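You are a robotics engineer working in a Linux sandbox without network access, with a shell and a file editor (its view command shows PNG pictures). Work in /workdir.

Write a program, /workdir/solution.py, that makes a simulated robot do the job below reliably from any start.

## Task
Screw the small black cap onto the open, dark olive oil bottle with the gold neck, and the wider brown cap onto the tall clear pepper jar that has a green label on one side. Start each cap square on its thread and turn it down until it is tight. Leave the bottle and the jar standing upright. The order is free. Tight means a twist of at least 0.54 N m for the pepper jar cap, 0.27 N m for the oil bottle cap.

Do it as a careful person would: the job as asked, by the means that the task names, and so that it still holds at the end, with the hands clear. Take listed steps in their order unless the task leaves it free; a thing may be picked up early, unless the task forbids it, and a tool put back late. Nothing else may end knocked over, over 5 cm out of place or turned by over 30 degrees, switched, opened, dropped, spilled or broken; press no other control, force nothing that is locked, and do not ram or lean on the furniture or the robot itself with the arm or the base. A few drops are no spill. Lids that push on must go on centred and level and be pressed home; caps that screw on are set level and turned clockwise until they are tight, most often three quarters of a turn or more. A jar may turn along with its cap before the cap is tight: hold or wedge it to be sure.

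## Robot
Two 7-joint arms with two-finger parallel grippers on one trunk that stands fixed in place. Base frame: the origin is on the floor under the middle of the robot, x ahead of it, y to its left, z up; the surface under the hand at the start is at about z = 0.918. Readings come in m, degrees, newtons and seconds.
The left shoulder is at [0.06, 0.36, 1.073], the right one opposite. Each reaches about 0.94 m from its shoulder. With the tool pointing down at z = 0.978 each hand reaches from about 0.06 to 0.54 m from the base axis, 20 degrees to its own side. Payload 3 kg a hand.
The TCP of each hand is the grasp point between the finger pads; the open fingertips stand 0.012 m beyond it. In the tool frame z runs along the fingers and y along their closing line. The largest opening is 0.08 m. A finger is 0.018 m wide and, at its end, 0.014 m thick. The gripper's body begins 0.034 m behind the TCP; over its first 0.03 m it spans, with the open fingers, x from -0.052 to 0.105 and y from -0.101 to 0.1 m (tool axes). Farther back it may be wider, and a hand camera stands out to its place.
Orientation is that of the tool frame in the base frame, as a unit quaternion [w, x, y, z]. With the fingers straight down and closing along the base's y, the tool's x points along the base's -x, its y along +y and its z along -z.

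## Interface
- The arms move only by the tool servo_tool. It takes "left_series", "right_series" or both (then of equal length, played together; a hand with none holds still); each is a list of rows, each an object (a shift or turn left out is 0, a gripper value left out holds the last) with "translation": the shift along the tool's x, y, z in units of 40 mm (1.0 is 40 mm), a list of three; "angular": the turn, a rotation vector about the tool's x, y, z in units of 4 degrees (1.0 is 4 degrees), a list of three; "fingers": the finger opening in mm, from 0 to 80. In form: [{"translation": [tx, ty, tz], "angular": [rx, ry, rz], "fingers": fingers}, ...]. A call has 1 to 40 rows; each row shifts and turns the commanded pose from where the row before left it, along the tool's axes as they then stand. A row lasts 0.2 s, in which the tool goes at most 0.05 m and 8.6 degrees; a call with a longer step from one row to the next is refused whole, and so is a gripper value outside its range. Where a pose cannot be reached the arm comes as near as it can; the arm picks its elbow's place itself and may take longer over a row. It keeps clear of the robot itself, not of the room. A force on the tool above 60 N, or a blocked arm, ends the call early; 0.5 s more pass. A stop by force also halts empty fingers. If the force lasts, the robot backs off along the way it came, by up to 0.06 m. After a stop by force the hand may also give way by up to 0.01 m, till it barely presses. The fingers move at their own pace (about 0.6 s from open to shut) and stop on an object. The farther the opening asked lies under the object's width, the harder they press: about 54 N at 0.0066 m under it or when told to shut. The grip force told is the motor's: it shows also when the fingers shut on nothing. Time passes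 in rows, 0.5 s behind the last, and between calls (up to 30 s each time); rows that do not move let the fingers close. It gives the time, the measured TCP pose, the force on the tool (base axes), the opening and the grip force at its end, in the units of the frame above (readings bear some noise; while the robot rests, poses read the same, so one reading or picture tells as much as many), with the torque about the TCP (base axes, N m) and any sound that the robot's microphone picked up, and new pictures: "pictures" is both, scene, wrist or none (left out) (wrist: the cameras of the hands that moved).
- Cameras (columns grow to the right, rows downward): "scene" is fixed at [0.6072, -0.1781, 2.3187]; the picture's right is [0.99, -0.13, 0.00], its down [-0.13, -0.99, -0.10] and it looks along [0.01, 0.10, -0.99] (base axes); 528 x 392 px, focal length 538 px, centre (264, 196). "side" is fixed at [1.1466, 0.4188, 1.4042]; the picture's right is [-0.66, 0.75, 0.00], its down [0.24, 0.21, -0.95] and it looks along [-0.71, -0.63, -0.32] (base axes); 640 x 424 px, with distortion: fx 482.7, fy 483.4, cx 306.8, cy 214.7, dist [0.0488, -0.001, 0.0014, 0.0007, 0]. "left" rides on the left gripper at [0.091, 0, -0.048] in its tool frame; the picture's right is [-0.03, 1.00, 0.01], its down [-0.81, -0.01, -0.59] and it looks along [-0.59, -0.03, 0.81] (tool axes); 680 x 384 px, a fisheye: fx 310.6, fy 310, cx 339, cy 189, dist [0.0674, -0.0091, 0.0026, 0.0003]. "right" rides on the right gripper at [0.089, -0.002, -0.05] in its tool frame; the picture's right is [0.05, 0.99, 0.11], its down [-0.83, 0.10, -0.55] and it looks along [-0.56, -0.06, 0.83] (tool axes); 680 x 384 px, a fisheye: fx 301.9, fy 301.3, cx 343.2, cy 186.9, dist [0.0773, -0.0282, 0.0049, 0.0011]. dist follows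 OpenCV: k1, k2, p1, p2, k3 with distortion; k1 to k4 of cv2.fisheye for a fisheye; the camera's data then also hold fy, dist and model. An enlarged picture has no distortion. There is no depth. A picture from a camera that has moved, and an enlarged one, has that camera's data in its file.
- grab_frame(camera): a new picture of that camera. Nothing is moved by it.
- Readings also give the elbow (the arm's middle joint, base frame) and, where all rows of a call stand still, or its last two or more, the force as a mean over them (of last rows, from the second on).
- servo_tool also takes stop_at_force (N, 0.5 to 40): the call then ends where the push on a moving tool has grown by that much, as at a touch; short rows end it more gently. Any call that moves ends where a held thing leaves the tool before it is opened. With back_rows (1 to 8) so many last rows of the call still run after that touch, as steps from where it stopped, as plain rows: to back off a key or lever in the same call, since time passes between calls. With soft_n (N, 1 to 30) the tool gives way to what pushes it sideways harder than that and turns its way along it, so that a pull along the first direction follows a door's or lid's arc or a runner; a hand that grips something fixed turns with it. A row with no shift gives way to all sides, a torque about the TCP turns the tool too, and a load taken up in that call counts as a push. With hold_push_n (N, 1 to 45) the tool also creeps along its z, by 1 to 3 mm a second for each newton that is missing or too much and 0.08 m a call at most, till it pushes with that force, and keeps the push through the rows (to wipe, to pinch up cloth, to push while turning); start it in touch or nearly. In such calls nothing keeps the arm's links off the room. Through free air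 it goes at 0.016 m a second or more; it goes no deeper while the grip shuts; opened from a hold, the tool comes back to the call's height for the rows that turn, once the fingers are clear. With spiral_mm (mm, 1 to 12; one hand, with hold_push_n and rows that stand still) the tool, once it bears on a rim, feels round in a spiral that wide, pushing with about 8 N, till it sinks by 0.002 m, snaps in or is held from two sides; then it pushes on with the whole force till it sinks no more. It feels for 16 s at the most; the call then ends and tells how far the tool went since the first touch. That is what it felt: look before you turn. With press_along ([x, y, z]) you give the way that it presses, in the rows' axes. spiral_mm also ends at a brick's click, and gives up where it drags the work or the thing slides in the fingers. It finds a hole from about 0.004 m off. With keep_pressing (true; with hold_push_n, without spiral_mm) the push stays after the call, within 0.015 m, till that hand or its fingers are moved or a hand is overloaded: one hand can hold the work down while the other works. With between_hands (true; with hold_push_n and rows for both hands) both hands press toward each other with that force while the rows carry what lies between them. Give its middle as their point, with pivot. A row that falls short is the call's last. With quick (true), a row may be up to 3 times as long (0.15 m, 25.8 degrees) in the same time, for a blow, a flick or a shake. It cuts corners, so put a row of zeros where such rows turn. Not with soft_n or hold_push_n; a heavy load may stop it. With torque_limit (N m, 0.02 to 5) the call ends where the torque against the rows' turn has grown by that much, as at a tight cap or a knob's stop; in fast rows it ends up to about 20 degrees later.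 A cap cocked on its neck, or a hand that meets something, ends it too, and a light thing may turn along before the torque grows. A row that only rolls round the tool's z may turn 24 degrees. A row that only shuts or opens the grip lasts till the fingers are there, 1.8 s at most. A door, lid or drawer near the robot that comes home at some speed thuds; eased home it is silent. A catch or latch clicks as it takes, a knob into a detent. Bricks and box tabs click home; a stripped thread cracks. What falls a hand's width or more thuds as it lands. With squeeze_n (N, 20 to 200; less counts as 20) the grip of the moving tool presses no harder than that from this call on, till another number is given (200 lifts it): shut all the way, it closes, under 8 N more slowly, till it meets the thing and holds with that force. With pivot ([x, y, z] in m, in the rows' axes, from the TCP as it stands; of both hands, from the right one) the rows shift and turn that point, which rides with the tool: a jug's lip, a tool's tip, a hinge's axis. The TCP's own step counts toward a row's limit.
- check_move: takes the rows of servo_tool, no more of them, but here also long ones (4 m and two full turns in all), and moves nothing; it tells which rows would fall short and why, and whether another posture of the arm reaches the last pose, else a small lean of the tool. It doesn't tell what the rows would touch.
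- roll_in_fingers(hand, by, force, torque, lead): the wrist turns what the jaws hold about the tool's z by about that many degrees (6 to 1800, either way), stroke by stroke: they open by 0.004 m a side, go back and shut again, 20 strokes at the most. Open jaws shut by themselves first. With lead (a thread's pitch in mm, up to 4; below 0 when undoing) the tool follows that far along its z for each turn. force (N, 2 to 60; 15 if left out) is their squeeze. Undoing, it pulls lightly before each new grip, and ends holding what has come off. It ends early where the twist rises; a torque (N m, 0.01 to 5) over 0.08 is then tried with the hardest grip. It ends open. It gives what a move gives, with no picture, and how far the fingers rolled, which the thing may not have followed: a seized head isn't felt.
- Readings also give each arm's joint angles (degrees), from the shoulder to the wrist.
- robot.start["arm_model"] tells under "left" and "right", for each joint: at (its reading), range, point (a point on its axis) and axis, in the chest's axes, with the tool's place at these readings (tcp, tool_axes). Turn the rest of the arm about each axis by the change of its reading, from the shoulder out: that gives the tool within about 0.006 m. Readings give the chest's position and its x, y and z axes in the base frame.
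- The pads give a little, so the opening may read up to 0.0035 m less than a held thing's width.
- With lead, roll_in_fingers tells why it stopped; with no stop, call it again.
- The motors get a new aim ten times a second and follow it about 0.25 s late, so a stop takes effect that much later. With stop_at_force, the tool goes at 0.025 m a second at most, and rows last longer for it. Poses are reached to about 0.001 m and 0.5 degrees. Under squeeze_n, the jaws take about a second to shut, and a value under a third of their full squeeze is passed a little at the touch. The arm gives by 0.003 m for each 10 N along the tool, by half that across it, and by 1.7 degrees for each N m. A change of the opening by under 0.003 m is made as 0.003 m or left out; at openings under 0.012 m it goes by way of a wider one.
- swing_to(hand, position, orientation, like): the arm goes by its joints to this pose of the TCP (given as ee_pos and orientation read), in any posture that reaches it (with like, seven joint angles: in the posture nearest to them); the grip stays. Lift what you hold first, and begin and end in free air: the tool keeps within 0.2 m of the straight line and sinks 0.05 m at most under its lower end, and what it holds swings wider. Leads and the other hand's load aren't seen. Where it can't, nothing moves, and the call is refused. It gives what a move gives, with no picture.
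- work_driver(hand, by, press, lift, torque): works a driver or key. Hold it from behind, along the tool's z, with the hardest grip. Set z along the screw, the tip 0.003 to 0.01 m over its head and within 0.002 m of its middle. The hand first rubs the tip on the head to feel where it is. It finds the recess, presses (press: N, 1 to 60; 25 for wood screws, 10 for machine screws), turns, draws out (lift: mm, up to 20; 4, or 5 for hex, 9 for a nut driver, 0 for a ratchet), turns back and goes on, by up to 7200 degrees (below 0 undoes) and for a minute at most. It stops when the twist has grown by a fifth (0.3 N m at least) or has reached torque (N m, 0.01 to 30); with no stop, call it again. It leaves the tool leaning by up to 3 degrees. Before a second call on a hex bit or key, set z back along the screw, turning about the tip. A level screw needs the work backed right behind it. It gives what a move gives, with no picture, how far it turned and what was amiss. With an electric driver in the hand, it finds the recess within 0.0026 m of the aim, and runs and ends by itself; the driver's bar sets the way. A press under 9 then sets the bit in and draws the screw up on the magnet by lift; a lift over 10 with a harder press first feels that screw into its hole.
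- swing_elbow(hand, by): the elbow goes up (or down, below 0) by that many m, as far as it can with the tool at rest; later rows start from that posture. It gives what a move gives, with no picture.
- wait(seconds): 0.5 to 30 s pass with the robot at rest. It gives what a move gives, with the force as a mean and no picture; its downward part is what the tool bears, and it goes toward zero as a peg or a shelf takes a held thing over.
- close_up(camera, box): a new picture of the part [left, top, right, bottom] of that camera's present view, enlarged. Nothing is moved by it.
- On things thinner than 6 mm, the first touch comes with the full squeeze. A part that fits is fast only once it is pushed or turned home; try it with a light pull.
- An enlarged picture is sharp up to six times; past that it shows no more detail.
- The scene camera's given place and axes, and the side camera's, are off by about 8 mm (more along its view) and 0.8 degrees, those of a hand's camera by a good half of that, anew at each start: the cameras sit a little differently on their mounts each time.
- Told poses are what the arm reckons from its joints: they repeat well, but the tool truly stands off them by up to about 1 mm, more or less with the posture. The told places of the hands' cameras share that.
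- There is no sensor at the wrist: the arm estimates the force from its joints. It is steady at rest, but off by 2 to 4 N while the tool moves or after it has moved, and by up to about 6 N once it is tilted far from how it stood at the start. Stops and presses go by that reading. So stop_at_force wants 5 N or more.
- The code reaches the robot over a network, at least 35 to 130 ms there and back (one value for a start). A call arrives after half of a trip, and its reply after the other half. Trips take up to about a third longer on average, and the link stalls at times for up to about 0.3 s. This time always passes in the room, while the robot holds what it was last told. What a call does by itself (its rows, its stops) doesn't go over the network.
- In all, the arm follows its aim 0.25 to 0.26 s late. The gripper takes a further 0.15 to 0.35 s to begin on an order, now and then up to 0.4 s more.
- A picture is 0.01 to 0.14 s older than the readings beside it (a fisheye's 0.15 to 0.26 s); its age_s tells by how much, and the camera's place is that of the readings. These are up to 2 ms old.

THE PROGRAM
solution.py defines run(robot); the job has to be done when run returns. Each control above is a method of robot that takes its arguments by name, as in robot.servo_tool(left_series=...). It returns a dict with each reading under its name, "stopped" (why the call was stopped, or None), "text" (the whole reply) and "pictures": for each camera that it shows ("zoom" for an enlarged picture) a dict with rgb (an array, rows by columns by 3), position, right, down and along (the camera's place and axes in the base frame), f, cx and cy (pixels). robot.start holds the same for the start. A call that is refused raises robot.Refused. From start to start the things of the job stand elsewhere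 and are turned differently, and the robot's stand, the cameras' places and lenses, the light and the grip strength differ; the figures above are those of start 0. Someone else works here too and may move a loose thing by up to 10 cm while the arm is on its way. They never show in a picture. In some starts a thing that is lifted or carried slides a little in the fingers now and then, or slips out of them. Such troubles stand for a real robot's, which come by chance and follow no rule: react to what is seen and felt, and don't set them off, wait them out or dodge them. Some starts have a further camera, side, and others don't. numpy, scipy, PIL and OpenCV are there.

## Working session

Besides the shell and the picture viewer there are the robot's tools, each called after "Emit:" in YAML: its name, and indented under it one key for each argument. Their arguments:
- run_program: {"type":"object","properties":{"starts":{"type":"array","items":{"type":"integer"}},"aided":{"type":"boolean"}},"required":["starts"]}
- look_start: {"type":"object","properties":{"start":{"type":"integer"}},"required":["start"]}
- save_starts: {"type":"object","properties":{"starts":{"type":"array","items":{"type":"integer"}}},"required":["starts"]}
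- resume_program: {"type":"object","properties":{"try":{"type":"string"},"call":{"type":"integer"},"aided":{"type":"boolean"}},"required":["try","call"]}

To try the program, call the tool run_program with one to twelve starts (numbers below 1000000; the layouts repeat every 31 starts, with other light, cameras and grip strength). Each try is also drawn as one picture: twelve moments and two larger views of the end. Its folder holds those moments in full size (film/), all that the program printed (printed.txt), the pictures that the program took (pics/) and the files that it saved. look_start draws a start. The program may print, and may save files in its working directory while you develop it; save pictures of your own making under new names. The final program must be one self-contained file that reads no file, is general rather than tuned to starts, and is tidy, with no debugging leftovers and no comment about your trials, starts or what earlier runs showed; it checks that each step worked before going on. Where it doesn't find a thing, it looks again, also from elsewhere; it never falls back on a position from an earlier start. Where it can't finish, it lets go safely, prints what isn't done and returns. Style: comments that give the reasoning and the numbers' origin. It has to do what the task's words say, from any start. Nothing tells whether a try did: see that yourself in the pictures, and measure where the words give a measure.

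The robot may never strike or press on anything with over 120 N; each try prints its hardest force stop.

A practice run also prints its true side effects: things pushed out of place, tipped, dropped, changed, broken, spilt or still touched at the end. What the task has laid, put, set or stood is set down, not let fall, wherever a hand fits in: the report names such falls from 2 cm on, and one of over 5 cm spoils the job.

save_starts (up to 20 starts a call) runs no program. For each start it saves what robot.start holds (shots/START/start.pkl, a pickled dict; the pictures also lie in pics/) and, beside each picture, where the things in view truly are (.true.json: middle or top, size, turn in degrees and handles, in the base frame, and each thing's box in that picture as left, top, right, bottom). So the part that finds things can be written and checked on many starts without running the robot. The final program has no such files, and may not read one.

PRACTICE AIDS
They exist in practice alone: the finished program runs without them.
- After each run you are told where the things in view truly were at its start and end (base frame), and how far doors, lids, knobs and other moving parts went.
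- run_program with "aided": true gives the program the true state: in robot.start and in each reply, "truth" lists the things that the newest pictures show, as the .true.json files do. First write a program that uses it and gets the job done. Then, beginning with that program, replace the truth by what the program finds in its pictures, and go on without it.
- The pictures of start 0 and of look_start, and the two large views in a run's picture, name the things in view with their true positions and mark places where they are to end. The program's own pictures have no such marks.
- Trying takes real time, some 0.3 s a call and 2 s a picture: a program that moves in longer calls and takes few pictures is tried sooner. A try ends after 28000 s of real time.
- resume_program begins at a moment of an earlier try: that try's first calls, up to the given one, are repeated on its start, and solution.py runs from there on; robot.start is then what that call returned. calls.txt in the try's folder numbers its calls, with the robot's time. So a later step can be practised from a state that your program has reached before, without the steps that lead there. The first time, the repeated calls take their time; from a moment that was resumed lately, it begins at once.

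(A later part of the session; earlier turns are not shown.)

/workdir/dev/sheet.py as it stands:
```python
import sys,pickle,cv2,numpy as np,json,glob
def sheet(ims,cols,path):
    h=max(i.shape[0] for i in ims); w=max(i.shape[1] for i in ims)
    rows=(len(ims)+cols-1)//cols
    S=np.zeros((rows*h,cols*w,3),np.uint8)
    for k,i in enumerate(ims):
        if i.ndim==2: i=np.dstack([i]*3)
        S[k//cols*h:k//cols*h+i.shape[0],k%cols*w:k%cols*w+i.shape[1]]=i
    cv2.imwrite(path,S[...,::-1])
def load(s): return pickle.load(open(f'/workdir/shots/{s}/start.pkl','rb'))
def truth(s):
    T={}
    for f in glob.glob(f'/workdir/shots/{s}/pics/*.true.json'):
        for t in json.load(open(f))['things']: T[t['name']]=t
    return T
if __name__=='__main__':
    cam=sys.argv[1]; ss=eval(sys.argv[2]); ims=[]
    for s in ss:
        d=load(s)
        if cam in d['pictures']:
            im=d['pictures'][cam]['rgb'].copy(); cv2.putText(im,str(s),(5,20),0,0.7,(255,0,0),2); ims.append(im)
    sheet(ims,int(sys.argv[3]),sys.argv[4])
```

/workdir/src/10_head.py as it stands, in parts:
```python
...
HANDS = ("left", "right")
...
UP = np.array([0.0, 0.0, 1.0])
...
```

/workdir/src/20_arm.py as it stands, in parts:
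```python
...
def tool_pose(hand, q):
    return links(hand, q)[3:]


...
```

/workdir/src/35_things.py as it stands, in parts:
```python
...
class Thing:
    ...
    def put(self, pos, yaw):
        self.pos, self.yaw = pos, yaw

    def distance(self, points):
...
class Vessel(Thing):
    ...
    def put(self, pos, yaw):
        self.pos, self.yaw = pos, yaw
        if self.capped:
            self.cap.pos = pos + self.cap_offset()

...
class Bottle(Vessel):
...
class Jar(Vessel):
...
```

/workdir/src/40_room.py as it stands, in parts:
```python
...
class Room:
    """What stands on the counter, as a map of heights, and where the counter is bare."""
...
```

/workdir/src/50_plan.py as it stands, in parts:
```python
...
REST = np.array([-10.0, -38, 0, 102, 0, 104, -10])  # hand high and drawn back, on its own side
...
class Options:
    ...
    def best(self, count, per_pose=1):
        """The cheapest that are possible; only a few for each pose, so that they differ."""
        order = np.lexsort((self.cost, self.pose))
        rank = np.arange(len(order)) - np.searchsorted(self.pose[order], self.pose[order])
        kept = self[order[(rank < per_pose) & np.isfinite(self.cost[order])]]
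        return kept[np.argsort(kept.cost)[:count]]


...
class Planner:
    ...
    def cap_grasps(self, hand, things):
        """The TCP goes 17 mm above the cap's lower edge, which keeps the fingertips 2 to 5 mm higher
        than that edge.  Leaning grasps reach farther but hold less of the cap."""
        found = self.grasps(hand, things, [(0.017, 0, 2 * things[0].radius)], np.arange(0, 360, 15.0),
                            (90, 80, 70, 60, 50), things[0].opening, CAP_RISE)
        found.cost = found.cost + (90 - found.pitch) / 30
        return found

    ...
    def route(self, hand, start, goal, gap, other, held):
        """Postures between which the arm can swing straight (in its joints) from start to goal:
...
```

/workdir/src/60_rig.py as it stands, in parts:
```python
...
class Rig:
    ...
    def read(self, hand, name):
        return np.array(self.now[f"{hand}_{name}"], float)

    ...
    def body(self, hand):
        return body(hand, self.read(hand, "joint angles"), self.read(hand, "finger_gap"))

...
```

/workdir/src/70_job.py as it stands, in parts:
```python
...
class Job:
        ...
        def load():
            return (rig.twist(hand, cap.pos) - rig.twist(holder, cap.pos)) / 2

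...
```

```bash
cd /workdir && cat dev/trace.py dev/slips.py dev/lib.py dev/t15.py dev/lg.sh build.sh; dev/lg.sh 023_start2 170 | tail -30
```

```text
# ======================= DEV ONLY =======================
import pickle, time, traceback, os
np.set_printoptions(precision=4, suppress=True, linewidth=200)
_LOG = open('log.txt', 'w'); _T0 = time.time(); _TRUTH = {}; _N = [0]; _FITS = []; _RIG = []
_NAMES = {'oil bottle': 'olive oil bottle', 'pepper jar': 'pepper jar', 'black cap': 'oil bottle cap', 'brown cap': 'pepper jar cap'}
def _log(*a): print('%4.0f' % (time.time() - _T0), *a, file=_LOG, flush=True)
_call = Rig.call
def _call2(self, control, **a):
    _RIG[:] = [self]
    r = _call(self, control, **a); _N[0] += 1
    if control == 'grab_frame' or a.get('pictures'):
        _TRUTH.clear()
        for t in self.now.get('truth', []): _TRUTH[t['name']] = t
    if control in ('servo_tool', 'swing_to'):
        h = a.get('hand') or ('left' if 'left_series' in a else 'right'); o = OTHER[h]
        extra = [l for l in self.now['text'].split('\n') if not l.startswith(('left', 'right', 't:', 'chest'))]
        _log('  #%d t%.0f' % (_N[0], self.now['t']), control[:5], h[0], len(a.get(h + '_series', [])), {k: round(v, 2) for k, v in a.items() if k in ('stop_at_force', 'torque_limit')} or '',
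             self.read(h, 'ee_pos'), 'yaw %.1f' % bearing(self.pose(h)[1][:, 1]), 'F', self.now[h + '_ft_force'], 'Tz', self.now[h + '_torque'][2], 'oF', self.now[o + '_ft_force'], 'oTz', self.now[o + '_torque'][2],
             'gap', self.now[h + '_finger_gap'], self.now[h + '_gripper_force'],
             'dq %.0f' % abs(self.read(h, 'joint angles') - a['like']).max() if 'like' in a else '', r or '', ' '.join(extra)[:200])
    return r
Rig.call = _call2
_vinit = View.__init__
def _vinit2(self, picture, *a): _vinit(self, picture, *a); self.picture = picture
View.__init__ = _vinit2
def _pack(v): return dict(picture={k: x for k, x in v.picture.items() if k != 'rgb'}, hand=v.hand, pose=v.hand_pose, png=cv2.imencode('.png', np.dstack([v.rgb, np.uint8(v.free * 255 + .5)]))[1])
_cal = calibrate
def calibrate(views):
    m = _cal(views); _log('mounts', m)
    pickle.dump(dict(views=[_pack(v) for v in views], mounts=m), open('survey%d.pkl' % _N[0], 'wb'))
    return m
_fit = Thing.fit; _depth = [0]
def _err(self, r):
    t = _TRUTH.get(_NAMES.get(self.name))
    return '' if not t else 'ERR %s yaw %.1f tilt %s' % (((r[0] - np.r_[t['centre'][:2], t['foot_top_z'][0]]) * 1000).round(1), wrap(r[1] - t['yaw']), t['tilt'])
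def _fit2(self, views, pos, yaw, *a, **k):
    r = _fit(self, views, pos, yaw, *a, **k)
    if not _depth[0]:
        _log('fit', self.name, len(views), r[0], 'moved', ((r[0] - pos) * 1000).round(1), 'yaw %.1f share %.2f' % r[1:3], _err(self, r))
        if len(views) < 5:
            _FITS.append(dict(name=self.name, view=_pack(views[-1]), mount=_RIG[0].mounts[views[-1].hand], pos=pos, yaw=yaw, out=r, truth=dict(_TRUTH), n=_N[0], pose=_RIG[0].pose(views[-1].hand), gap=_RIG[0].read(views[-1].hand, 'finger_gap')))
    return r
Thing.fit = _fit2
_locate = Thing.locate
def _locate2(self, *a, **k):
    _depth[0] += 1; r = _locate(self, *a, **k); _depth[0] -= 1
    _log('locate', self.name, r[0], 'yaw %.1f share %.2f' % r[1:3], _err(self, r)); return r
Thing.locate = _locate2
def _g(o): return '[%s y%.0f p%.0f f%d h%.3f c%.1f %s]' % (o.hand[0], wrap(o.yaw), o.pitch, o.flip, o.offset[2], o.cost, getattr(o, 'stroke', '')) if isinstance(o, Options) else getattr(o, 'name', o if np.ndim(o) == 0 else o[-1])
def _wrap(name):
    f = getattr(Job, name)
    def g(self, *a, **k):
        _log('==', name.upper(), *[_g(x) for x in a]); r = f(self, *a, **k)
        if name == 'survey': pickle.dump((self.planner.room.heights, self.planner.room.bare, self.planner.room.counter, [(t.pos, t.yaw) for t in self.planner.room.things]), open('room%d.pkl' % _N[0], 'wb'))
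        return r
    setattr(Job, name, g)
for _n in ('survey', 'take', 'carry', 'seat', 'tighten', 'put_back', 'withdraw', 'lay_down'): _wrap(_n)
_tinit = Trouble.__init__
def _tinit2(self, *a): _tinit(self, *a); _log('!! TROUBLE', *a)
Trouble.__init__ = _tinit2
_run = run
def run(robot):
    try: _run(robot)
    except Exception: print(traceback.format_exc()[-900:])
    pickle.dump(_FITS, open('fits.pkl', 'wb')); print('calls', _N[0], 'real %.0f' % (time.time() - _T0))
def run(robot):
    job=Job(robot); rig=job.rig; job.survey(STATIONS); P=job.planner
    def tr(hand,thing):
        rig.call('grab_frame',camera=hand); t=_TRUTH.get(_NAMES[thing.name])
        return (np.array(t['centre']),t['tilt']) if t else (np.full(3,np.nan),None)
    for thing in [job.vessels[0],job.vessels[1],job.caps[1],job.caps[0]]:
      try:
        if thing in job.caps: G=[P.cap_grasps(h,[thing]).best(1) for h in HANDS]; op=thing.opening; lift=.08
        else: G=[g[g.offset[:,2]<.22] for g in P.lifts(thing).values()]; op=.08; lift=.045
        g=min([x[0] for x in G if len(x)],key=lambda x:x.cost); hand=job.take(thing,g,op); out=[]
        for k in range(6):
            tcp,tool=rig.pose(hand); c0=tr(hand,thing)[0]-tcp; up=tcp+lift*UP
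            try:
                rig.move(hand,(up,tool),step=.008); a=tr(hand,thing); a=(a[0]-rig.pose(hand)[0]-c0,a[1])
                rig.move(hand,*[(up+d,tool) for d in ((-.02,0,0),(0,.02,0),(0,-.02,0),(0,.02,0),(0,0,0))],step=.008)
            except Trouble as e:
                print(thing.name,k,e,'height',rig.pose(hand)[0]-tcp); rig.call('wait',seconds=2); b=tr(hand,thing); print('  lies',b[0]-tcp-c0,b[1]); break
            b=tr(hand,thing); b=(b[0]-rig.pose(hand)[0]-c0,b[1])
            out.append('%.0f/%s %.0f/%s'%(a[0][2]*1000,a[1],b[0][2]*1000,b[1]))
            job.set_down(hand,lift); rig.fingers(hand,op); rig.move(hand,(tcp,tool),step=.004); rig.fingers(hand,0)
        print(thing.name,' | '.join(out)); job.leave(hand)
      except Trouble as e: print(thing.name,e); job.withdraw()
import glob,pickle,json,sys,time
for f in sorted(glob.glob('/workdir/src/*.py')): exec(compile(open(f).read(),f,'exec'))
sys.path.insert(0,'/workdir/dev')
from sheet import sheet,truth
np.set_printoptions(precision=4,suppress=True,linewidth=200)
STARTS=[0,1,2,3,4,5,6,7,8,9,10,11,12,14,17,18,19,20,21,22,24,25,27,29]
def survey(s):
    d=pickle.load(open(glob.glob(f'/workdir/runs/01[45]_start{s}/survey.pkl')[0],'rb')); V=[]
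    for r in d:
        sp=[body(h,np.array(r[h+'_joint angles'])) for h in HANDS]
        for h in HANDS:
            v=View(r['pictures'][h],h,(np.array(r[h+'_ee_pos']),Rotation.from_quat(np.roll(r[h+'_orientation'],-1)).as_matrix())); v.hide(np.vstack([c for c,_ in sp]),np.concatenate([x for _,x in sp])+0.003); V.append(v)
    return V
def calibrated(s):
    V=survey(s); M=pickle.load(open('/workdir/out/mounts.pkl','rb'))[s]
    for v in V: v.remount(M[v.hand])
    return V
NAMES = {'oil bottle': 'olive oil bottle', 'pepper jar': 'pepper jar', 'black cap': 'oil bottle cap', 'brown cap': 'pepper jar cap'}
def unpack(p,mount):
    im=cv2.imdecode(p['png'],-1); v=View(dict(p['picture'],rgb=im[...,:3]),p['hand'],p.get('pose')); v.free[:]=im[...,3]/255; v.remount(mount); return v
def make(name): 
    b,j=Bottle(),Jar(); return {t.name:t for t in (b,j,b.cap,j.cap)}[name]
def fits(run):
    F=pickle.load(open(f'/workdir/runs/{run}/fits.pkl','rb'))
    for f in F: f['v']=unpack(f['view'],f['mount']); f['run']=run
    return F
def overlay(v,items,k=2):
    im=cv2.resize(v.rgb,None,fx=k,fy=k,interpolation=cv2.INTER_CUBIC)
    m=cv2.resize(v.free,None,fx=k,fy=k)>0.5; im[m^(cv2.erode(m.astype(np.uint8),np.ones((3,3)))>0)]=(0,0,255)
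    for t,pos,yaw,col in items:
        for p in v.project(t.in_view(v,pos,yaw)[0]): cv2.circle(im,(int((p[0]+.5)*k),int((p[1]+.5)*k)),1,col,-1)
    return im
def tpos(t): return np.r_[t['centre'][:2],t['foot_top_z'][0]]
def surveys(run):
    out=[]
    for f in sorted(glob.glob(f'/workdir/runs/{run}/survey*.pkl'),key=lambda f:int(f.split('survey')[1][:-4])):
        d=pickle.load(open(f,'rb')); out.append(([unpack(p,d['mounts'][p['hand']]) for p in d['views']],d['mounts']))
    return out
def orbit(s):
    V,M=surveys(f'020_start{s}')[0]; O=pickle.load(open(f'/workdir/runs/020_start{s}/orbit.pkl','rb'))
    for o in O: o['v']=unpack(o['view'],M[o['view']['hand']])
    return V,M,O

def fill_poses(V,O):
    "older saves lack the hand's pose: derive it from the camera's told pose"
    for h in HANDS:
        own=[o for o in O if o['v'].hand==h]
        t=np.mean([(o['pose'][0]-o['v'].told[0])@o['v'].told[1] for o in own],0); R=Rotation.from_matrix([o['v'].told[1].T@o['pose'][1] for o in own]).mean().as_matrix()
        for v in V+[o['v'] for o in own]:
            if v.hand==h: v.hand_pose=(v.told[0]+v.told[1]@t,v.told[1]@R)
def orbits():
    R=pickle.load(open('/workdir/out/orbit_mounts.pkl','rb'))
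    for s in (2,0,9):
        V,M,O=orbit(s); fill_poses(V,O); N=[o['v'] for o in O]
        for v in V+N: v.remount(R[s][v.hand])
        T={}
        for o in O: T.update(o['truth'])
        yield s,V,N,T
exec(open('/workdir/dev/lib.py').read())
ims=[]
for f in fits(sys.argv[1]):
    if f['name']==sys.argv[2] and (len(sys.argv)<4 or eval(sys.argv[3],dict(n=f['n']))):
        t=make(f['name']); T=f['truth'].get(NAMES[f['name']]); print(f['n'],f['pose'][0],T)
        ims.append(overlay(f['v'],[(t,f['out'][0],f['out'][1],(255,0,0))]+([(t,tpos(T),T['yaw'],(255,255,0))] if T else []))[100:,340:1020])
sheet(ims,3,'out/a.png')
#!/bin/bash
# brief log: steps, troubles, fits
grep -E '==|!!|fit|locate|stopped|leant|crack|thud|left the' runs/$1/log.txt | sed 's/oF \[[^]]*\]//; s/np.float64//' | cut -c1-${2:-150}
#!/bin/sh
cd /workdir; cat src/*.py > solution.py
[ "$1" = trace ] && cat dev/trace.py >> solution.py
python -m py_compile solution.py; wc -l solution.py
  84 fit black cap 20 [ 0.4539 -0.0602  1.1365] moved [ 2.   0.9 -1.5] yaw 0.0 share 0.35 
  95 locate pepper jar [ 0.6039 -0.0952  0.9067] yaw 327.6 share 0.69 ERR [ 0.9 -0.2 -1.3] yaw -0.4 tilt 0
  96 locate brown cap [0.711  0.0211 0.9065] yaw 0.0 share 0.88 
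  96 fit brown cap 20 [ 0.6009 -0.0915  1.0915] moved [-3.   3.6  5.8] yaw 0.0 share 0.17 
  97 fit oil bottle 20 [ 0.4521 -0.0611  0.9066] moved [ 0.2 -0.   0. ] yaw 0.0 share 0.75 ERR [ 0.1 -0.1 -1.4] yaw -130.0 tilt 0
  97 fit black cap 20 [0.6597 0.0966 0.9066] moved [-0.1 -0.  -0. ] yaw 0.0 share 0.89 
  97 fit pepper jar 20 [ 0.6039 -0.0952  0.9066] moved [ 0. -0.  0.] yaw 327.6 share 0.69 ERR [ 0.9 -0.2 -1.4] yaw -0.4 tilt 0
  97 fit brown cap 20 [0.711  0.0211 0.9066] moved [-0.1  0.  -0. ] yaw 0.0 share 0.87 
  98 == TAKE oil bottle [r y165 p45 f-1 h0.208 c0.2 ] 0.08
 126 fit oil bottle 1 [ 0.4524 -0.0612  0.9066] moved [ 0.3 -0.   0. ] yaw 0.0 share 0.62 ERR [ 0.4 -0.2 -1.4] yaw -130.0 tilt 0
 129 fit oil bottle 1 [ 0.4528 -0.0611  0.9066] moved [0.4 0.  0. ] yaw 0.0 share 0.16 ERR [ 0.8 -0.1 -1.4] yaw -130.0 tilt 0
 129 !! TROUBLE the oil bottle is not where it should be
 129 == WITHDRAW
 137 == TAKE pepper jar [r y58 p90 f1 h0.187 c0.2 ] 0.08
 143 fit pepper jar 1 [ 0.6033 -0.0951  0.9066] moved [-0.6  0.  -0. ] yaw 326.8 share 0.80 ERR [ 0.3 -0.1 -1.4] yaw -1.2 tilt 0
 146 fit pepper jar 1 [ 0.6032 -0.095   0.9066] moved [-0.   0.2 -0. ] yaw 327.6 share 0.82 ERR [ 0.2  0.  -1.4] yaw -0.4 tilt 0
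 172   #49 t117 servo r 25 {'stop_at_force': 6} [ 0.6025 -0.095   1.0939] yaw 147.3 F [1.4, 0.2, 0.0] Tz -0.01  oTz -0.01 gap 0.0419 42.0  stopped in row 25 (right hand):
 180   #54 t123 servo r 6  [ 0.6032 -0.0955  1.1386] yaw 147.3 F [1.4, -0.3, -0.9] Tz -0.01  oTz 0.02 gap 0.032 0.0  stopped in row 6 (right hand): the held thing left th
 180 !! TROUBLE the right arm was stopped: stopped in row 6 (right hand): the held thing left the tool; the commanded pose is now the measured one
 186 == TAKE brown cap [l y0 p90 f1 h0.017 c0.4 ] 0.08
 195 fit brown cap 1 [0.7102 0.0218 0.9066] moved [-0.8  0.7 -0. ] yaw 0.0 share 0.90 ERR [ 0.2  0.8 -1.4] yaw 62.0 tilt 0
 198 fit brown cap 1 [0.7108 0.0214 0.9066] moved [ 0.6 -0.4  0. ] yaw 0.0 share 0.71 ERR [ 0.8  0.4 -1.4] yaw 62.0 tilt 0
 224   #78 t167 servo l 2 {'stop_at_force': 6} [0.7109 0.0214 0.9231] yaw 90.2 F [-1.2, 1.7, -1.2] Tz 0.11  oTz -0.03 gap 0.0624 42.0  stopped in row 2 (left hand): the f
 231   #83 t174 servo l 11  [0.7092 0.0218 1.0036] yaw 90.2 F [-2.8, 1.2, -2.4] Tz -0.03  oTz -0.02 gap 0.0525 0.0  stopped in row 11 (left hand): the held thing left the
 231 !! TROUBLE the left arm was stopped: stopped in row 11 (left hand): the held thing left the tool; the commanded pose is now the measured one
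 236 == TAKE black cap [l y120 p90 f-1 h0.017 c0.3 ] 0.054400000000000004
 241 fit black cap 1 [0.6591 0.0966 0.9066] moved [-0.5 -0.  -0. ] yaw 0.0 share 0.90 ERR [ 0.1 -0.4 -1.4] yaw 49.0 tilt 0
 244 fit black cap 1 [0.6591 0.0962 0.9066] moved [ 0.  -0.4 -0. ] yaw 0.0 share 0.83 ERR [ 0.1 -0.8 -1.4] yaw 49.0 tilt 0
 256   #101 t199 servo l 22  [0.6599 0.1041 1.0036] yaw 30.2 F [-1.7, -1.3, -1.8] Tz 0.03  oTz 0.03 gap 0.0 30.7  stopped in row 18 (left hand): the held thing left the t
 256 !! TROUBLE the left arm was stopped: stopped in row 18 (left hand): the held thing left the tool; the commanded pose is now the measured one
```

```bash
cd /workdir && grep -n "blocked" runs/023_start9/log.txt | cut -c1-400; cat runs/023_start9/printed.txt | tail; ls runs/023_start9
```

```text
100: 290   #101 t211 swing l 0  [ 0.6802 -0.0101  1.0426] yaw 104.3 F [-0.1, 0.4, -1.2] Tz 0.05 oF [-1.8, 0.0, 0.2] oTz 0.0 gap 0.08 0.1 dq 4 stopped (left hand): the arm was blocked (forearm on something outside); the commanded pose is now the measured one the left forearm leant on something, up to 34 N stops so far: 1 stopped (left hand): the arm was blocked (forearm on something outside); the c
101: 290 !! TROUBLE the left arm was stopped: stopped (left hand): the arm was blocked (forearm on something outside); the commanded pose is now the measured one
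oil bottle the oil bottle is not where it should be
pepper jar 0/0 0/1 | 0/0 0/0 | -0/0 -1/0 | -1/0 -0/0 | -1/0 -0/0 | -0/0 0/0
brown cap the left arm was stopped: stopped (left hand): the arm was blocked (forearm on something outside); the commanded pose is now the measured one
black cap -1/0 -0/0 | -1/0 -0/0 | -0/0 -0/0 | -1/0 -0/0 | -0/0 0/1 | -0/0 -1/0
calls.txt
film
film.png
log.txt
pics
printed.txt
room14.pkl
solution.py
survey14.pkl
```

```bash
cd /workdir && sed 's/oF \[[^]]*\]//' runs/023_start9/log.txt | cut -c1-200 | sed -n '18,50p;88,108p'; ls runs/023_start2/pics | sed -n 18,40p
```

```text
  50 fit finger pads 10 [ 0.  0. -0.] moved [ 0.  0. -0.] yaw 0.0 share 0.87 
  50 fit finger pads 10 [ 0.  0. -0.] moved [ 0.  0. -0.] yaw 0.0 share 0.90 
  51 mounts {'left': array([-0.0038, -0.0034,  0.0126,  0.0007, -0.0071, -0.0052]), 'right': array([-0.0014,  0.0012,  0.0099, -0.0062,  0.0028, -0.0026])}
  65 locate oil bottle [ 0.4934 -0.0477  0.9153] yaw 0.0 share 0.79 ERR [-0.6  0.3  0.3] yaw -112.0 tilt 0
  68 locate black cap [0.6179 0.0161 0.9138] yaw 0.0 share 0.82 
  68 fit black cap 20 [ 0.4948 -0.047   1.1444] moved [ 1.4  0.7 -1.3] yaw 0.0 share 0.33 
  80 locate pepper jar [ 0.5749 -0.1547  0.9141] yaw 46.4 share 0.68 ERR [-0.1 -0.7 -0.9] yaw 0.4 tilt 0
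  82 locate brown cap [ 0.6985 -0.0227  0.9137] yaw 0.0 share 0.82 
  82 fit brown cap 20 [ 0.5696 -0.157   1.0962] moved [-5.3 -2.3  3.1] yaw 0.0 share 0.22 
  83 fit oil bottle 20 [ 0.4937 -0.0477  0.914 ] moved [0.3 0.1 0. ] yaw 0.0 share 0.77 ERR [-0.3  0.3 -1. ] yaw -112.0 tilt 0
  83 fit black cap 20 [0.6178 0.0161 0.914 ] moved [-0. -0. -0.] yaw 0.0 share 0.82 
  84 fit pepper jar 20 [ 0.575  -0.1548  0.914 ] moved [ 0.1 -0.   0. ] yaw 46.4 share 0.68 ERR [ 0.  -0.8 -1. ] yaw 0.4 tilt 0
  84 fit brown cap 20 [ 0.6984 -0.0226  0.914 ] moved [-0.1  0.  -0. ] yaw 0.0 share 0.82 
  85 == TAKE oil bottle [l y-120 p45 f-1 h0.208 c0.2 ] 0.08
 105   #15 t68 swing r 0  [ 0.447  -0.4739  1.4582] yaw 102.0 F [-0.8, -0.4, 1.3] Tz -0.16  oTz -0.19 gap 0.08 0.1 dq 0  
 106   #16 t70 swing r 0  [ 0.3642 -0.4135  1.4308] yaw 89.9 F [-1.9, 1.3, 0.1] Tz -0.03  oTz -0.15 gap 0.08 0.0 dq 1  
 107   #17 t70 servo l 1  [0.52   0.1996 1.481 ] yaw 105.1 F [-0.2, 0.7, -1.1] Tz -0.17  oTz 0.04 gap 0.08 0.0   
 108   #18 t72 swing l 0  [0.554  0.1066 1.3211] yaw 124.4 F [0.5, 0.7, -0.7] Tz 0.06  oTz 0.1 gap 0.08 0.1 dq 1  
 109   #19 t73 swing l 0  [0.522  0.0011 1.1789] yaw 150.0 F [1.2, 2.4, -1.6] Tz 0.01  oTz -0.18 gap 0.08 0.0 dq 5  
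 111 fit oil bottle 1 [ 0.4927 -0.047   0.914 ] moved [-1.1  0.7  0. ] yaw 0.0 share 0.55 ERR [-1.3  1.  -1. ] yaw -112.0 tilt 0
 112   #22 t76 servo l 3  [ 0.5092 -0.0175  1.1552] yaw 149.9 F [0.9, 2.0, -2.2] Tz -0.04  oTz -0.19 gap 0.08 0.1   
 114 fit oil bottle 1 [ 0.494  -0.0468  0.914 ] moved [1.3 0.2 0. ] yaw 0.0 share 0.16 ERR [-0.   1.2 -1. ] yaw -112.0 tilt 0
 114 !! TROUBLE the oil bottle is not where it should be
 114 == WITHDRAW
 114   #25 t78 servo l 1  [ 0.5095 -0.0172  1.1554] yaw 149.9 F [1.1, 1.9, -2.2] Tz -0.05  oTz -0.19 gap 0.08 0.0   
 116   #26 t80 servo l 8  [0.538  0.0313 1.212 ] yaw 149.9 F [1.7, 0.9, -0.8] Tz -0.17  oTz -0.15 gap 0.08 0.1   
 118   #27 t82 swing l 0  [0.5069 0.2204 1.3153] yaw 116.7 F [1.6, 0.2, -2.0] Tz -0.08  oTz -0.09 gap 0.08 0.0 dq 1  
 119   #28 t84 swing l 0  [0.3639 0.4135 1.4308] yaw 90.0 F [-1.2, 0.5, -1.8] Tz -0.06  oTz -0.02 gap 0.08 0.1 dq 0  
 119 == TAKE pepper jar [r y-44 p60 f-1 h0.187 c0.5 ] 0.08
 120   #29 t85 servo r 1  [ 0.364  -0.4136  1.431 ] yaw 89.9 F [-1.9, -0.4, -0.2] Tz -0.02  oTz -0.06 gap 0.08 0.2   
 122   #30 t87 swing r 0  [ 0.4978 -0.2051  1.2908] yaw 172.0 F [-2.1, 0.1, 1.8] Tz 0.16  oTz -0.02 gap 0.08 0.0 dq 2  
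 123   #31 t89 swing r 0  [ 0.5461 -0.1278  1.1706] yaw -133.6 F [-2.0, -0.7, 0.7] Tz 0.14  oTz -0.08 gap 0.08 0.1 dq 1  
 125 fit pepper jar 1 [ 0.5748 -0.1541  0.914 ] moved [-0.3  0.6  0. ] yaw 45.6 share 0.71 ERR [-0.2 -0.1 -1. ] yaw -0.4 tilt 0
 274   #90 t193 servo r 1  [ 0.5742 -0.1531  1.1047] yaw -133.0 F [-2.9, 1.4, -0.6] Tz 0.05  oTz 0.02 gap 0.08 0.2   
 275   #91 t194 servo r 1  [ 0.5737 -0.1544  1.1047] yaw -133.0 F [-3.4, 1.9, 0.6] Tz 0.14  oTz 0.01 gap 0.08 0.0   
 277   #92 t197 servo r 1  [ 0.5737 -0.1544  1.1049] yaw -133.1 F [-2.9, 0.5, 0.1] Tz 0.13  oTz 0.02 gap 0.042 46.2   
 279   #93 t198 servo r 1  [ 0.5737 -0.1546  1.1037] yaw -133.1 F [-2.6, 1.3, -0.5] Tz 0.02  oTz 0.01 gap 0.08 0.0   
 281   #94 t200 servo r 8  [ 0.545  -0.1274  1.1739] yaw -133.1 F [-2.5, 0.0, -0.2] Tz 0.03  oTz 0.02 gap 0.08 0.0   
 281 == TAKE brown cap [l y15 p70 f1 h0.017 c2.1 ] 0.08
 282   #95 t202 swing r 0  [ 0.5238 -0.1691  1.275 ] yaw -163.3 F [-2.1, -0.2, -0.6] Tz 0.1  oTz -0.06 gap 0.08 0.2 dq 1  
 283   #96 t203 swing r 0  [ 0.4679 -0.3019  1.3683] yaw 138.2 F [-1.6, 0.3, 0.2] Tz 0.06  oTz -0.04 gap 0.08 0.1 dq 1  
 284   #97 t205 swing r 0  [ 0.3635 -0.4137  1.4311] yaw 89.7 F [-1.2, -0.4, 0.6] Tz -0.07  oTz -0.03 gap 0.08 0.1 dq 0  
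 285   #98 t206 servo l 1  [0.364  0.4138 1.4311] yaw 90.0 F [0.3, 1.1, -0.6] Tz -0.01  oTz -0.08 gap 0.08 0.1   
 287   #99 t208 swing l 0  [0.4872 0.2107 1.3216] yaw 82.6 F [1.1, 1.2, -0.7] Tz 0.1  oTz -0.15 gap 0.08 0.2 dq 0  
 289   #100 t210 swing l 0  [0.6286 0.107  1.1867] yaw 96.4 F [0.5, 1.5, -0.7] Tz -0.04  oTz -0.05 gap 0.08 0.0 dq 1  
 290   #101 t211 swing l 0  [ 0.6802 -0.0101  1.0426] yaw 104.3 F [-0.1, 0.4, -1.2] Tz 0.05  oTz 0.0 gap 0.08 0.1 dq 4 stopped (left hand): the arm was blocked (forearm on something outside); the comm
 290 !! TROUBLE the left arm was stopped: stopped (left hand): the arm was blocked (forearm on something outside); the commanded pose is now the measured one
 290 == WITHDRAW
 293   #102 t214 swing l 0  [0.6357 0.064  1.1409] yaw 100.0 F [-0.2, 1.9, -2.2] Tz 0.01  oTz -0.01 gap 0.08 0.1 dq 1  the left forearm leant on something, up to 7 N stops so far: 1
 294   #103 t215 swing l 0  [0.5609 0.1323 1.2263] yaw 93.3 F [2.1, -0.5, -1.0] Tz 0.16  oTz -0.07 gap 0.08 0.2 dq 2  stops so far: 1
 295   #104 t216 swing l 0  [0.4982 0.3024 1.3466] yaw 94.1 F [0.4, 1.5, -2.4] Tz -0.07  oTz -0.09 gap 0.08 0.1 dq 1  stops so far: 1
 296   #105 t218 swing l 0  [0.3639 0.4129 1.431 ] yaw 90.1 F [-0.5, 0.5, -1.2] Tz 0.06  oTz 0.04 gap 0.08 0.0 dq 1  stops so far: 1
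 296 == TAKE black cap [l y-15 p90 f1 h0.017 c0.4 ] 0.054400000000000004
 297   #106 t220 servo l 1  [0.3636 0.4135 1.4312] yaw 90.1 F [-0.4, 0.8, -0.3] Tz -0.07  oTz 0.02 gap 0.054 0.0   stops so far: 1
008_left.png
008_right.json
008_right.png
010_left.json
010_left.png
010_right.json
010_right.png
011_left.json
011_left.png
011_right.json
011_right.png
013_left.json
013_left.png
013_right.json
013_right.png
014_left.json
014_left.png
014_right.json
014_right.png
016_left.json
016_left.png
016_right.json
016_right.png
```

View /workdir/runs/023_start9/film.png

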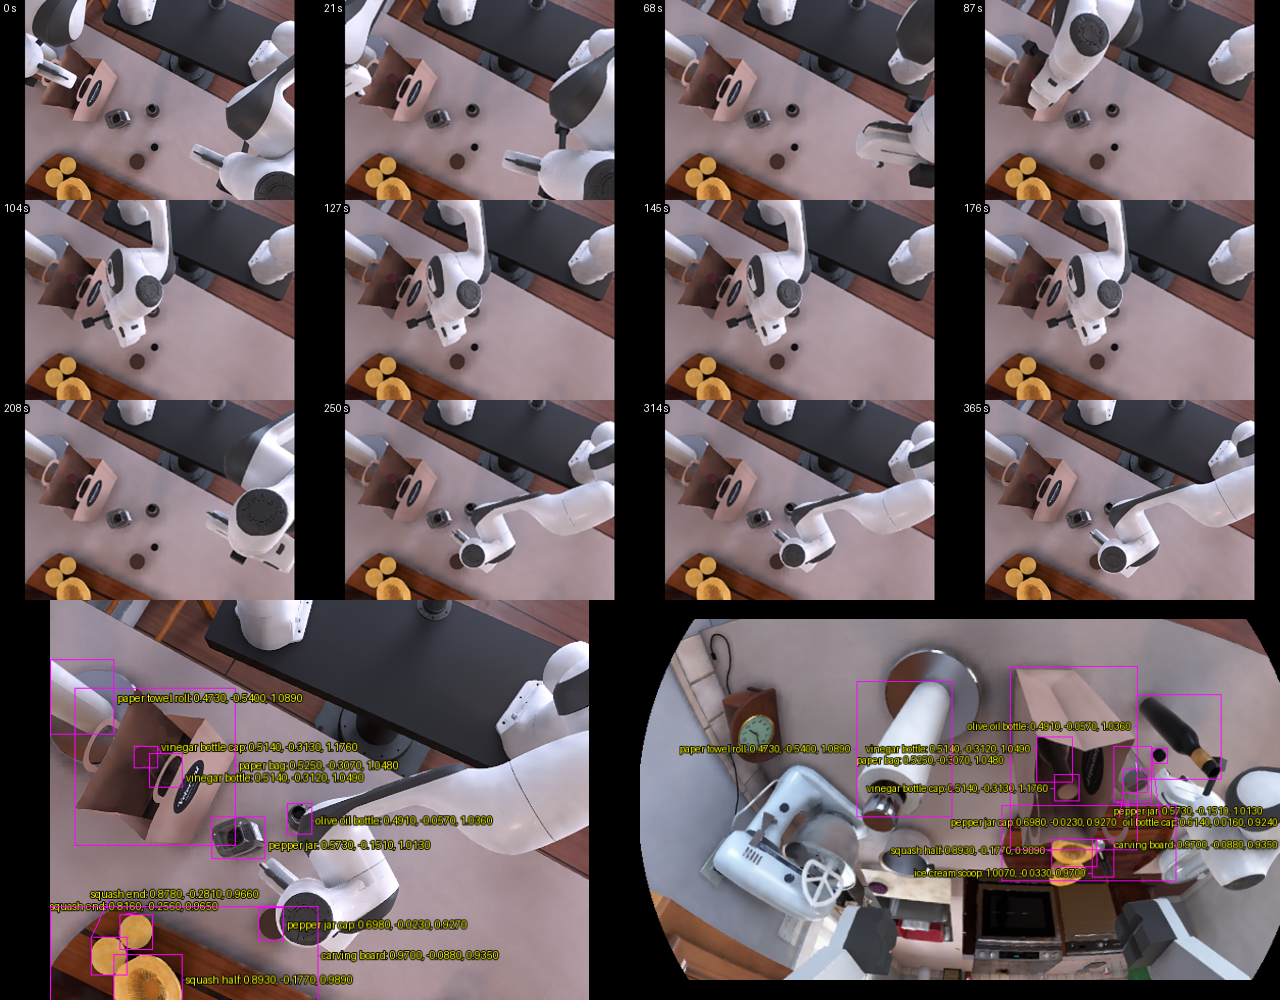

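```bash
cd /workdir && sed -n '99,103p' runs/023_start9/calls.txt | cut -c1-500; ls runs/023_start9/film; sed 's/oF \[[^]]*\]//' runs/023_start9/log.txt | cut -c1-200 | sed -n '108,116p'; sed -n '106,112p' runs/023_start9/calls.txt | cut -c1-500
```

```text
99 207.9 s swing_to
100 209.6 s swing_to
101 211.2 s swing_to
102 213.7 s swing_to
103 214.9 s swing_to
00_0s.png
01_21s.png
02_68s.png
03_87s.png
04_104s.png
05_127s.png
06_145s.png
07_176s.png
08_208s.png
09_250s.png
10_314s.png
11_365s.png
 297   #106 t220 servo l 1  [0.3636 0.4135 1.4312] yaw 90.1 F [-0.4, 0.8, -0.3] Tz -0.07  oTz 0.02 gap 0.054 0.0   stops so far: 1
 299   #107 t221 swing l 0  [0.5279 0.3229 1.3309] yaw 87.0 F [-0.2, 2.0, -1.7] Tz -0.02  oTz -0.05 gap 0.054 0.1 dq 0  stops so far: 1
 300   #108 t224 swing l 0  [0.6211 0.1825 1.181 ] yaw 80.9 F [-0.5, 0.7, -1.3] Tz -0.07  oTz 0.04 gap 0.054 0.1 dq 1  stops so far: 1
 301   #109 t225 swing l 0  [0.6172 0.0169 1.0109] yaw 75.1 F [1.4, 2.0, -1.2] Tz -0.01  oTz 0.09 gap 0.054 0.0 dq 1  stops so far: 1
 303 fit black cap 1 [0.6175 0.0155 0.914 ] moved [-0.4 -0.7 -0. ] yaw 0.0 share 0.90 ERR [-0.5 -0.5 -1. ] yaw 132.0 tilt 0
 305   #112 t228 servo l 4  [0.6174 0.0145 0.9593] yaw 75.1 F [-0.1, 0.5, -0.3] Tz -0.02  oTz 0.02 gap 0.054 0.1   stops so far: 1
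 307 fit black cap 1 [0.6183 0.0155 0.914 ] moved [ 0.8  0.  -0. ] yaw 0.0 share 0.90 ERR [ 0.3 -0.5 -1. ] yaw 132.0 tilt 0
 308   #115 t232 servo l 7 {'stop_at_force': 10} [0.619  0.0145 0.9303] yaw 75.1 F [-0.1, 1.5, 0.6] Tz 0.01  oTz 0.11 gap 0.054 0.1   stops so far: 1
 309   #116 t233 servo l 1  [0.6186 0.0154 0.9304] yaw 75.1 F [-0.1, 1.3, 0.3] Tz -0.04  oTz 0.1 gap 0.0302 45.9   stops so far: 1
106 219.9 s servo_tool
107 221.3 s swing_to
108 223.5 s swing_to
109 224.9 s swing_to
110 226.0 s wait
111 226.1 s grab_frame
112 228.3 s servo_tool
```

```bash
cd /workdir && export OMP_NUM_THREADS=1 OPENBLAS_NUM_THREADS=1 && cat >> dev/lib.py <<'E'

def room_of(run,k=0):
    "rebuild a planner from a run's saved room"
    f=sorted(glob.glob(f'/workdir/runs/{run}/room*.pkl'),key=lambda f:int(f.split('room')[1][:-4]))[k]
    heights,bare,counter,places=pickle.load(open(f,'rb')); b,j=Bottle(),Jar(); T=[b,j,b.cap,j.cap]
    for t,(p,y) in zip(T,places): t.put(p,y); t.home=(p,y)
    r=Room.__new__(Room); r.counter,r.things,r.heights,r.bare=counter,T,heights,bare; r.cells=Room.CELLS+counter*UP
    levels=np.arange(62)*.01
    r.gaps=ndimage.distance_transform_edt((levels>heights[...,None]+.005)|(heights==0)[...,None],.01)
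    return Planner(r),T
E
cat > dev/t21.py <<'E'
exec(open('/workdir/dev/lib.py').read())
P,(b,j,bc,jc)=room_of('023_start9')
g=P.cap_grasps('left',[jc]).best(1)[0]; print(g.yaw,g.pitch,g.cost,g.q,g.entry)
for q in (g.q,g.entry):
    c,r=body('left',q); print((b.distance(c)-r)[-15:])
R=P.route('left',REST,g.entry,.08,body('right',REST),[]); print(R)
for q in np.linspace(R[-2],R[-1],10):
    c,r=body('left',q); print((b.distance(c)-r).min(), tool_pose('left',q)[0])
g=P.cap_grasps('left',[bc]).best(1)[0]; print(g.yaw,g.pitch,g.cost,g.entry)
cam=json.load(open('runs/023_start9/pics/000_scene.json')); print(cam)
im=cv2.imread('runs/023_start9/film/11_365s.png'); print(im.shape); k=2.5
im=cv2.resize(im,None,fx=k,fy=k); c,r=body('left',g.entry,.054)
s=im.shape[1]/(2*cam['cx'])
for p,rr in zip(c,r):
    d=p-cam['position']; x,y,z=d@cam['right'],d@cam['down'],d@cam['along']
    cv2.circle(im,(int((cam['cx']+cam['f']*x/z)*s),int((cam['cy']+cam['f']*y/z)*s)),int(cam['f']*rr/z*s),(0,255,0),1)
cv2.imwrite('out/a.png',im)
E
python dev/t21.py
```

```text
15.0 70 2.0675454587120328 [ 12.0524  40.5151  26.6935  87.9788 -43.7529  48.4115  74.    ] [ 10.6045  33.0505  30.1022  89.0751 -39.2894  54.3508  71.2274]
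[0.0489 0.1207 0.0518 0.1383 0.1558 0.1495 0.1812 0.2319 0.3213 0.2891 0.3874 0.4143 0.446  0.5324 0.4705]
[0.0398 0.1119 0.0435 0.1466 0.176  0.1794 0.2166 0.2699 0.3462 0.325  0.4159 0.4334 0.4576 0.5336 0.4692]
[[-10.     -38.       0.     102.       0.     104.     -10.    ]
 [  3.9161 -16.7839  19.8804 100.3042 -14.6612  96.43    13.3317]
 [ 10.6045  33.0505  30.1022  89.0751 -39.2894  54.3508  71.2274]]
0.21846858036063424 [0.4874 0.2114 1.3214]
0.1860983543086728 [0.5249 0.1924 1.2969]
0.15800077996736703 [0.5593 0.1708 1.2692]
0.13599346783937324 [0.5902 0.147  1.2384]
0.12242393834264009 [0.6172 0.1212 1.2048]
0.09536360764737078 [0.6398 0.0936 1.1688]
0.07022038291203875 [0.6578 0.0645 1.1306]
0.05154585230609676 [0.6708 0.0344 1.0908]
0.035088046695822814 [0.6786 0.0037 1.0497]
0.034633171245634226 [ 0.6812 -0.0272  1.0078]
345.0 90 0.35835714039888594 [  8.5881  23.7319  26.5811  97.9054 -11.864   61.1573  23.9844]
{'position': [0.5398, -0.0074, 1.9441], 'right': [-0.427, 0.9043, 0.0], 'down': [0.8986, 0.4243, -0.1113], 'along': [-0.1006, -0.0475, -0.9938], 'f': 483.0, 'cx': 264.0, 'cy': 196.0, 'age_s': 0.045}
(400, 640, 3)
```

View /workdir/out/a.png

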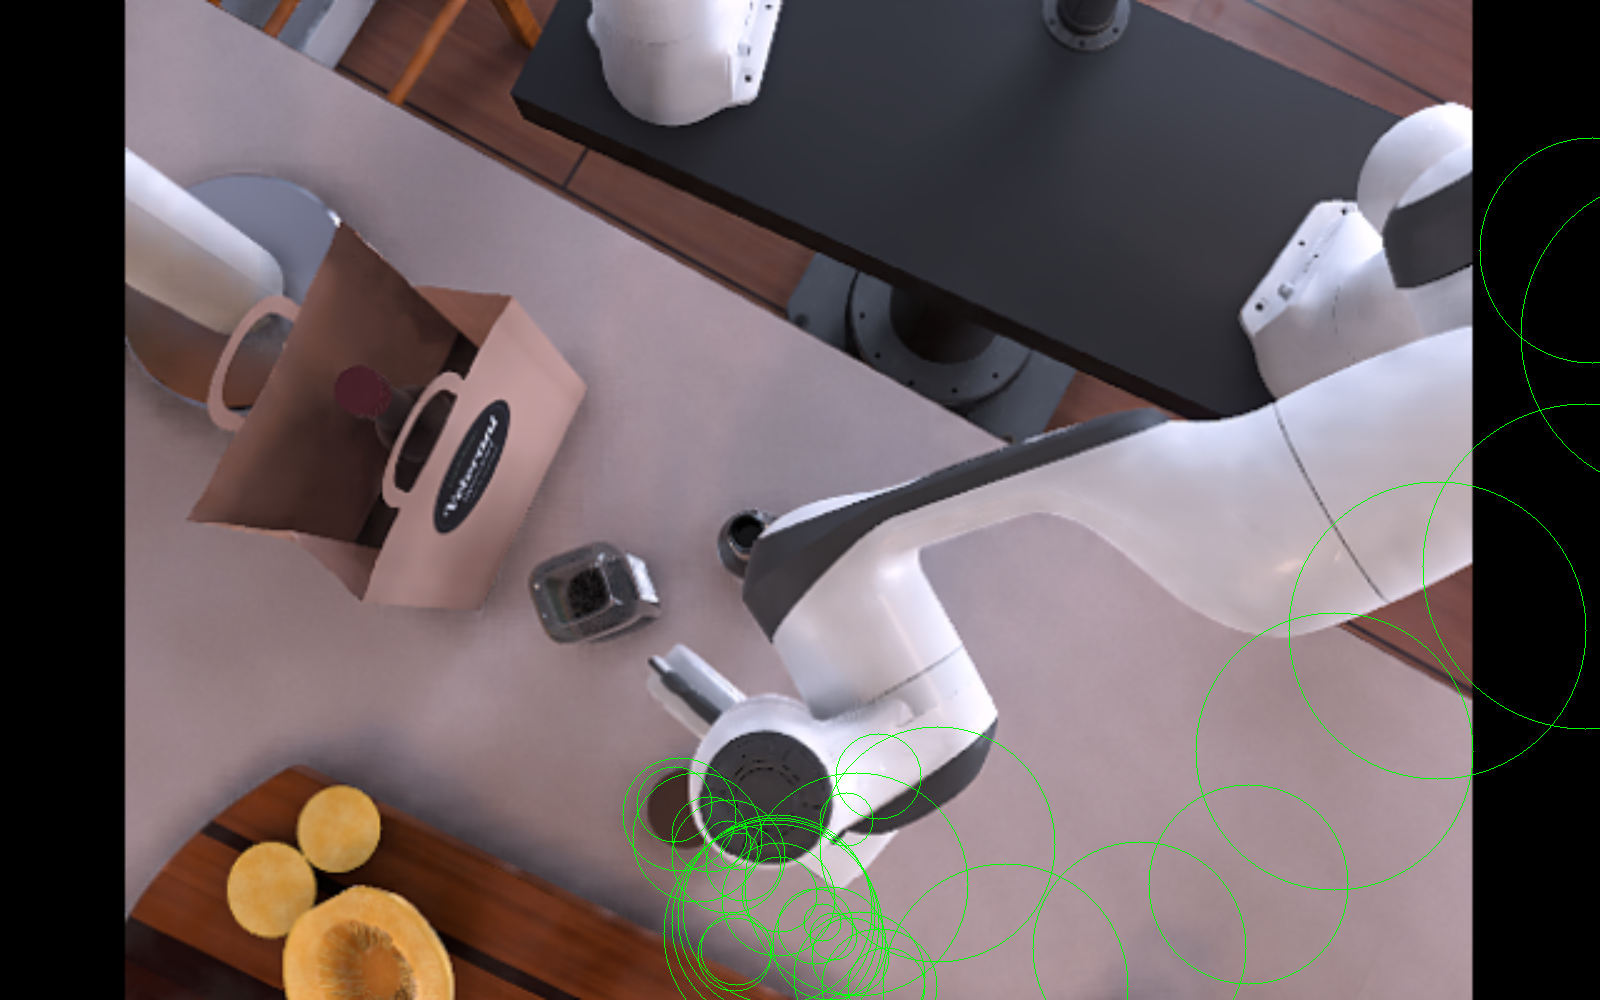

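```bash
cd /workdir && export OMP_NUM_THREADS=1 OPENBLAS_NUM_THREADS=1 && cat > dev/t21.py <<'E'
exec(open('/workdir/dev/lib.py').read())
ims=[]
for s,name in ((0,'scene'),(0,'side'),(3,'scene'),(5,'scene')):
    d=pickle.load(open(f'shots/{s}/start.pkl','rb')); cam=d['pictures'][name]; k=1.5
    im=cv2.resize(np.array(cam['rgb'],np.uint8),None,fx=k,fy=k)
    for h in HANDS:
        c,r=body(h,np.array(d[h+'_joint angles']))
        for p,rr in list(zip(c,r))[-19:]:
            v=p-cam['position']; x,y,z=v@cam['right'],v@cam['down'],v@cam['along']
            cv2.circle(im,(int((cam['cx']+cam['f']*x/z)*k),int((cam['cy']+cam['f']*y/z)*k)),int(cam['f']*rr/z*k),(0,255,0),1)
    ims.append(cv2.resize(im,(800,600)))
sheet(ims,2,'out/a.png')
E
python dev/t21.py
```

```text
(no output)
```

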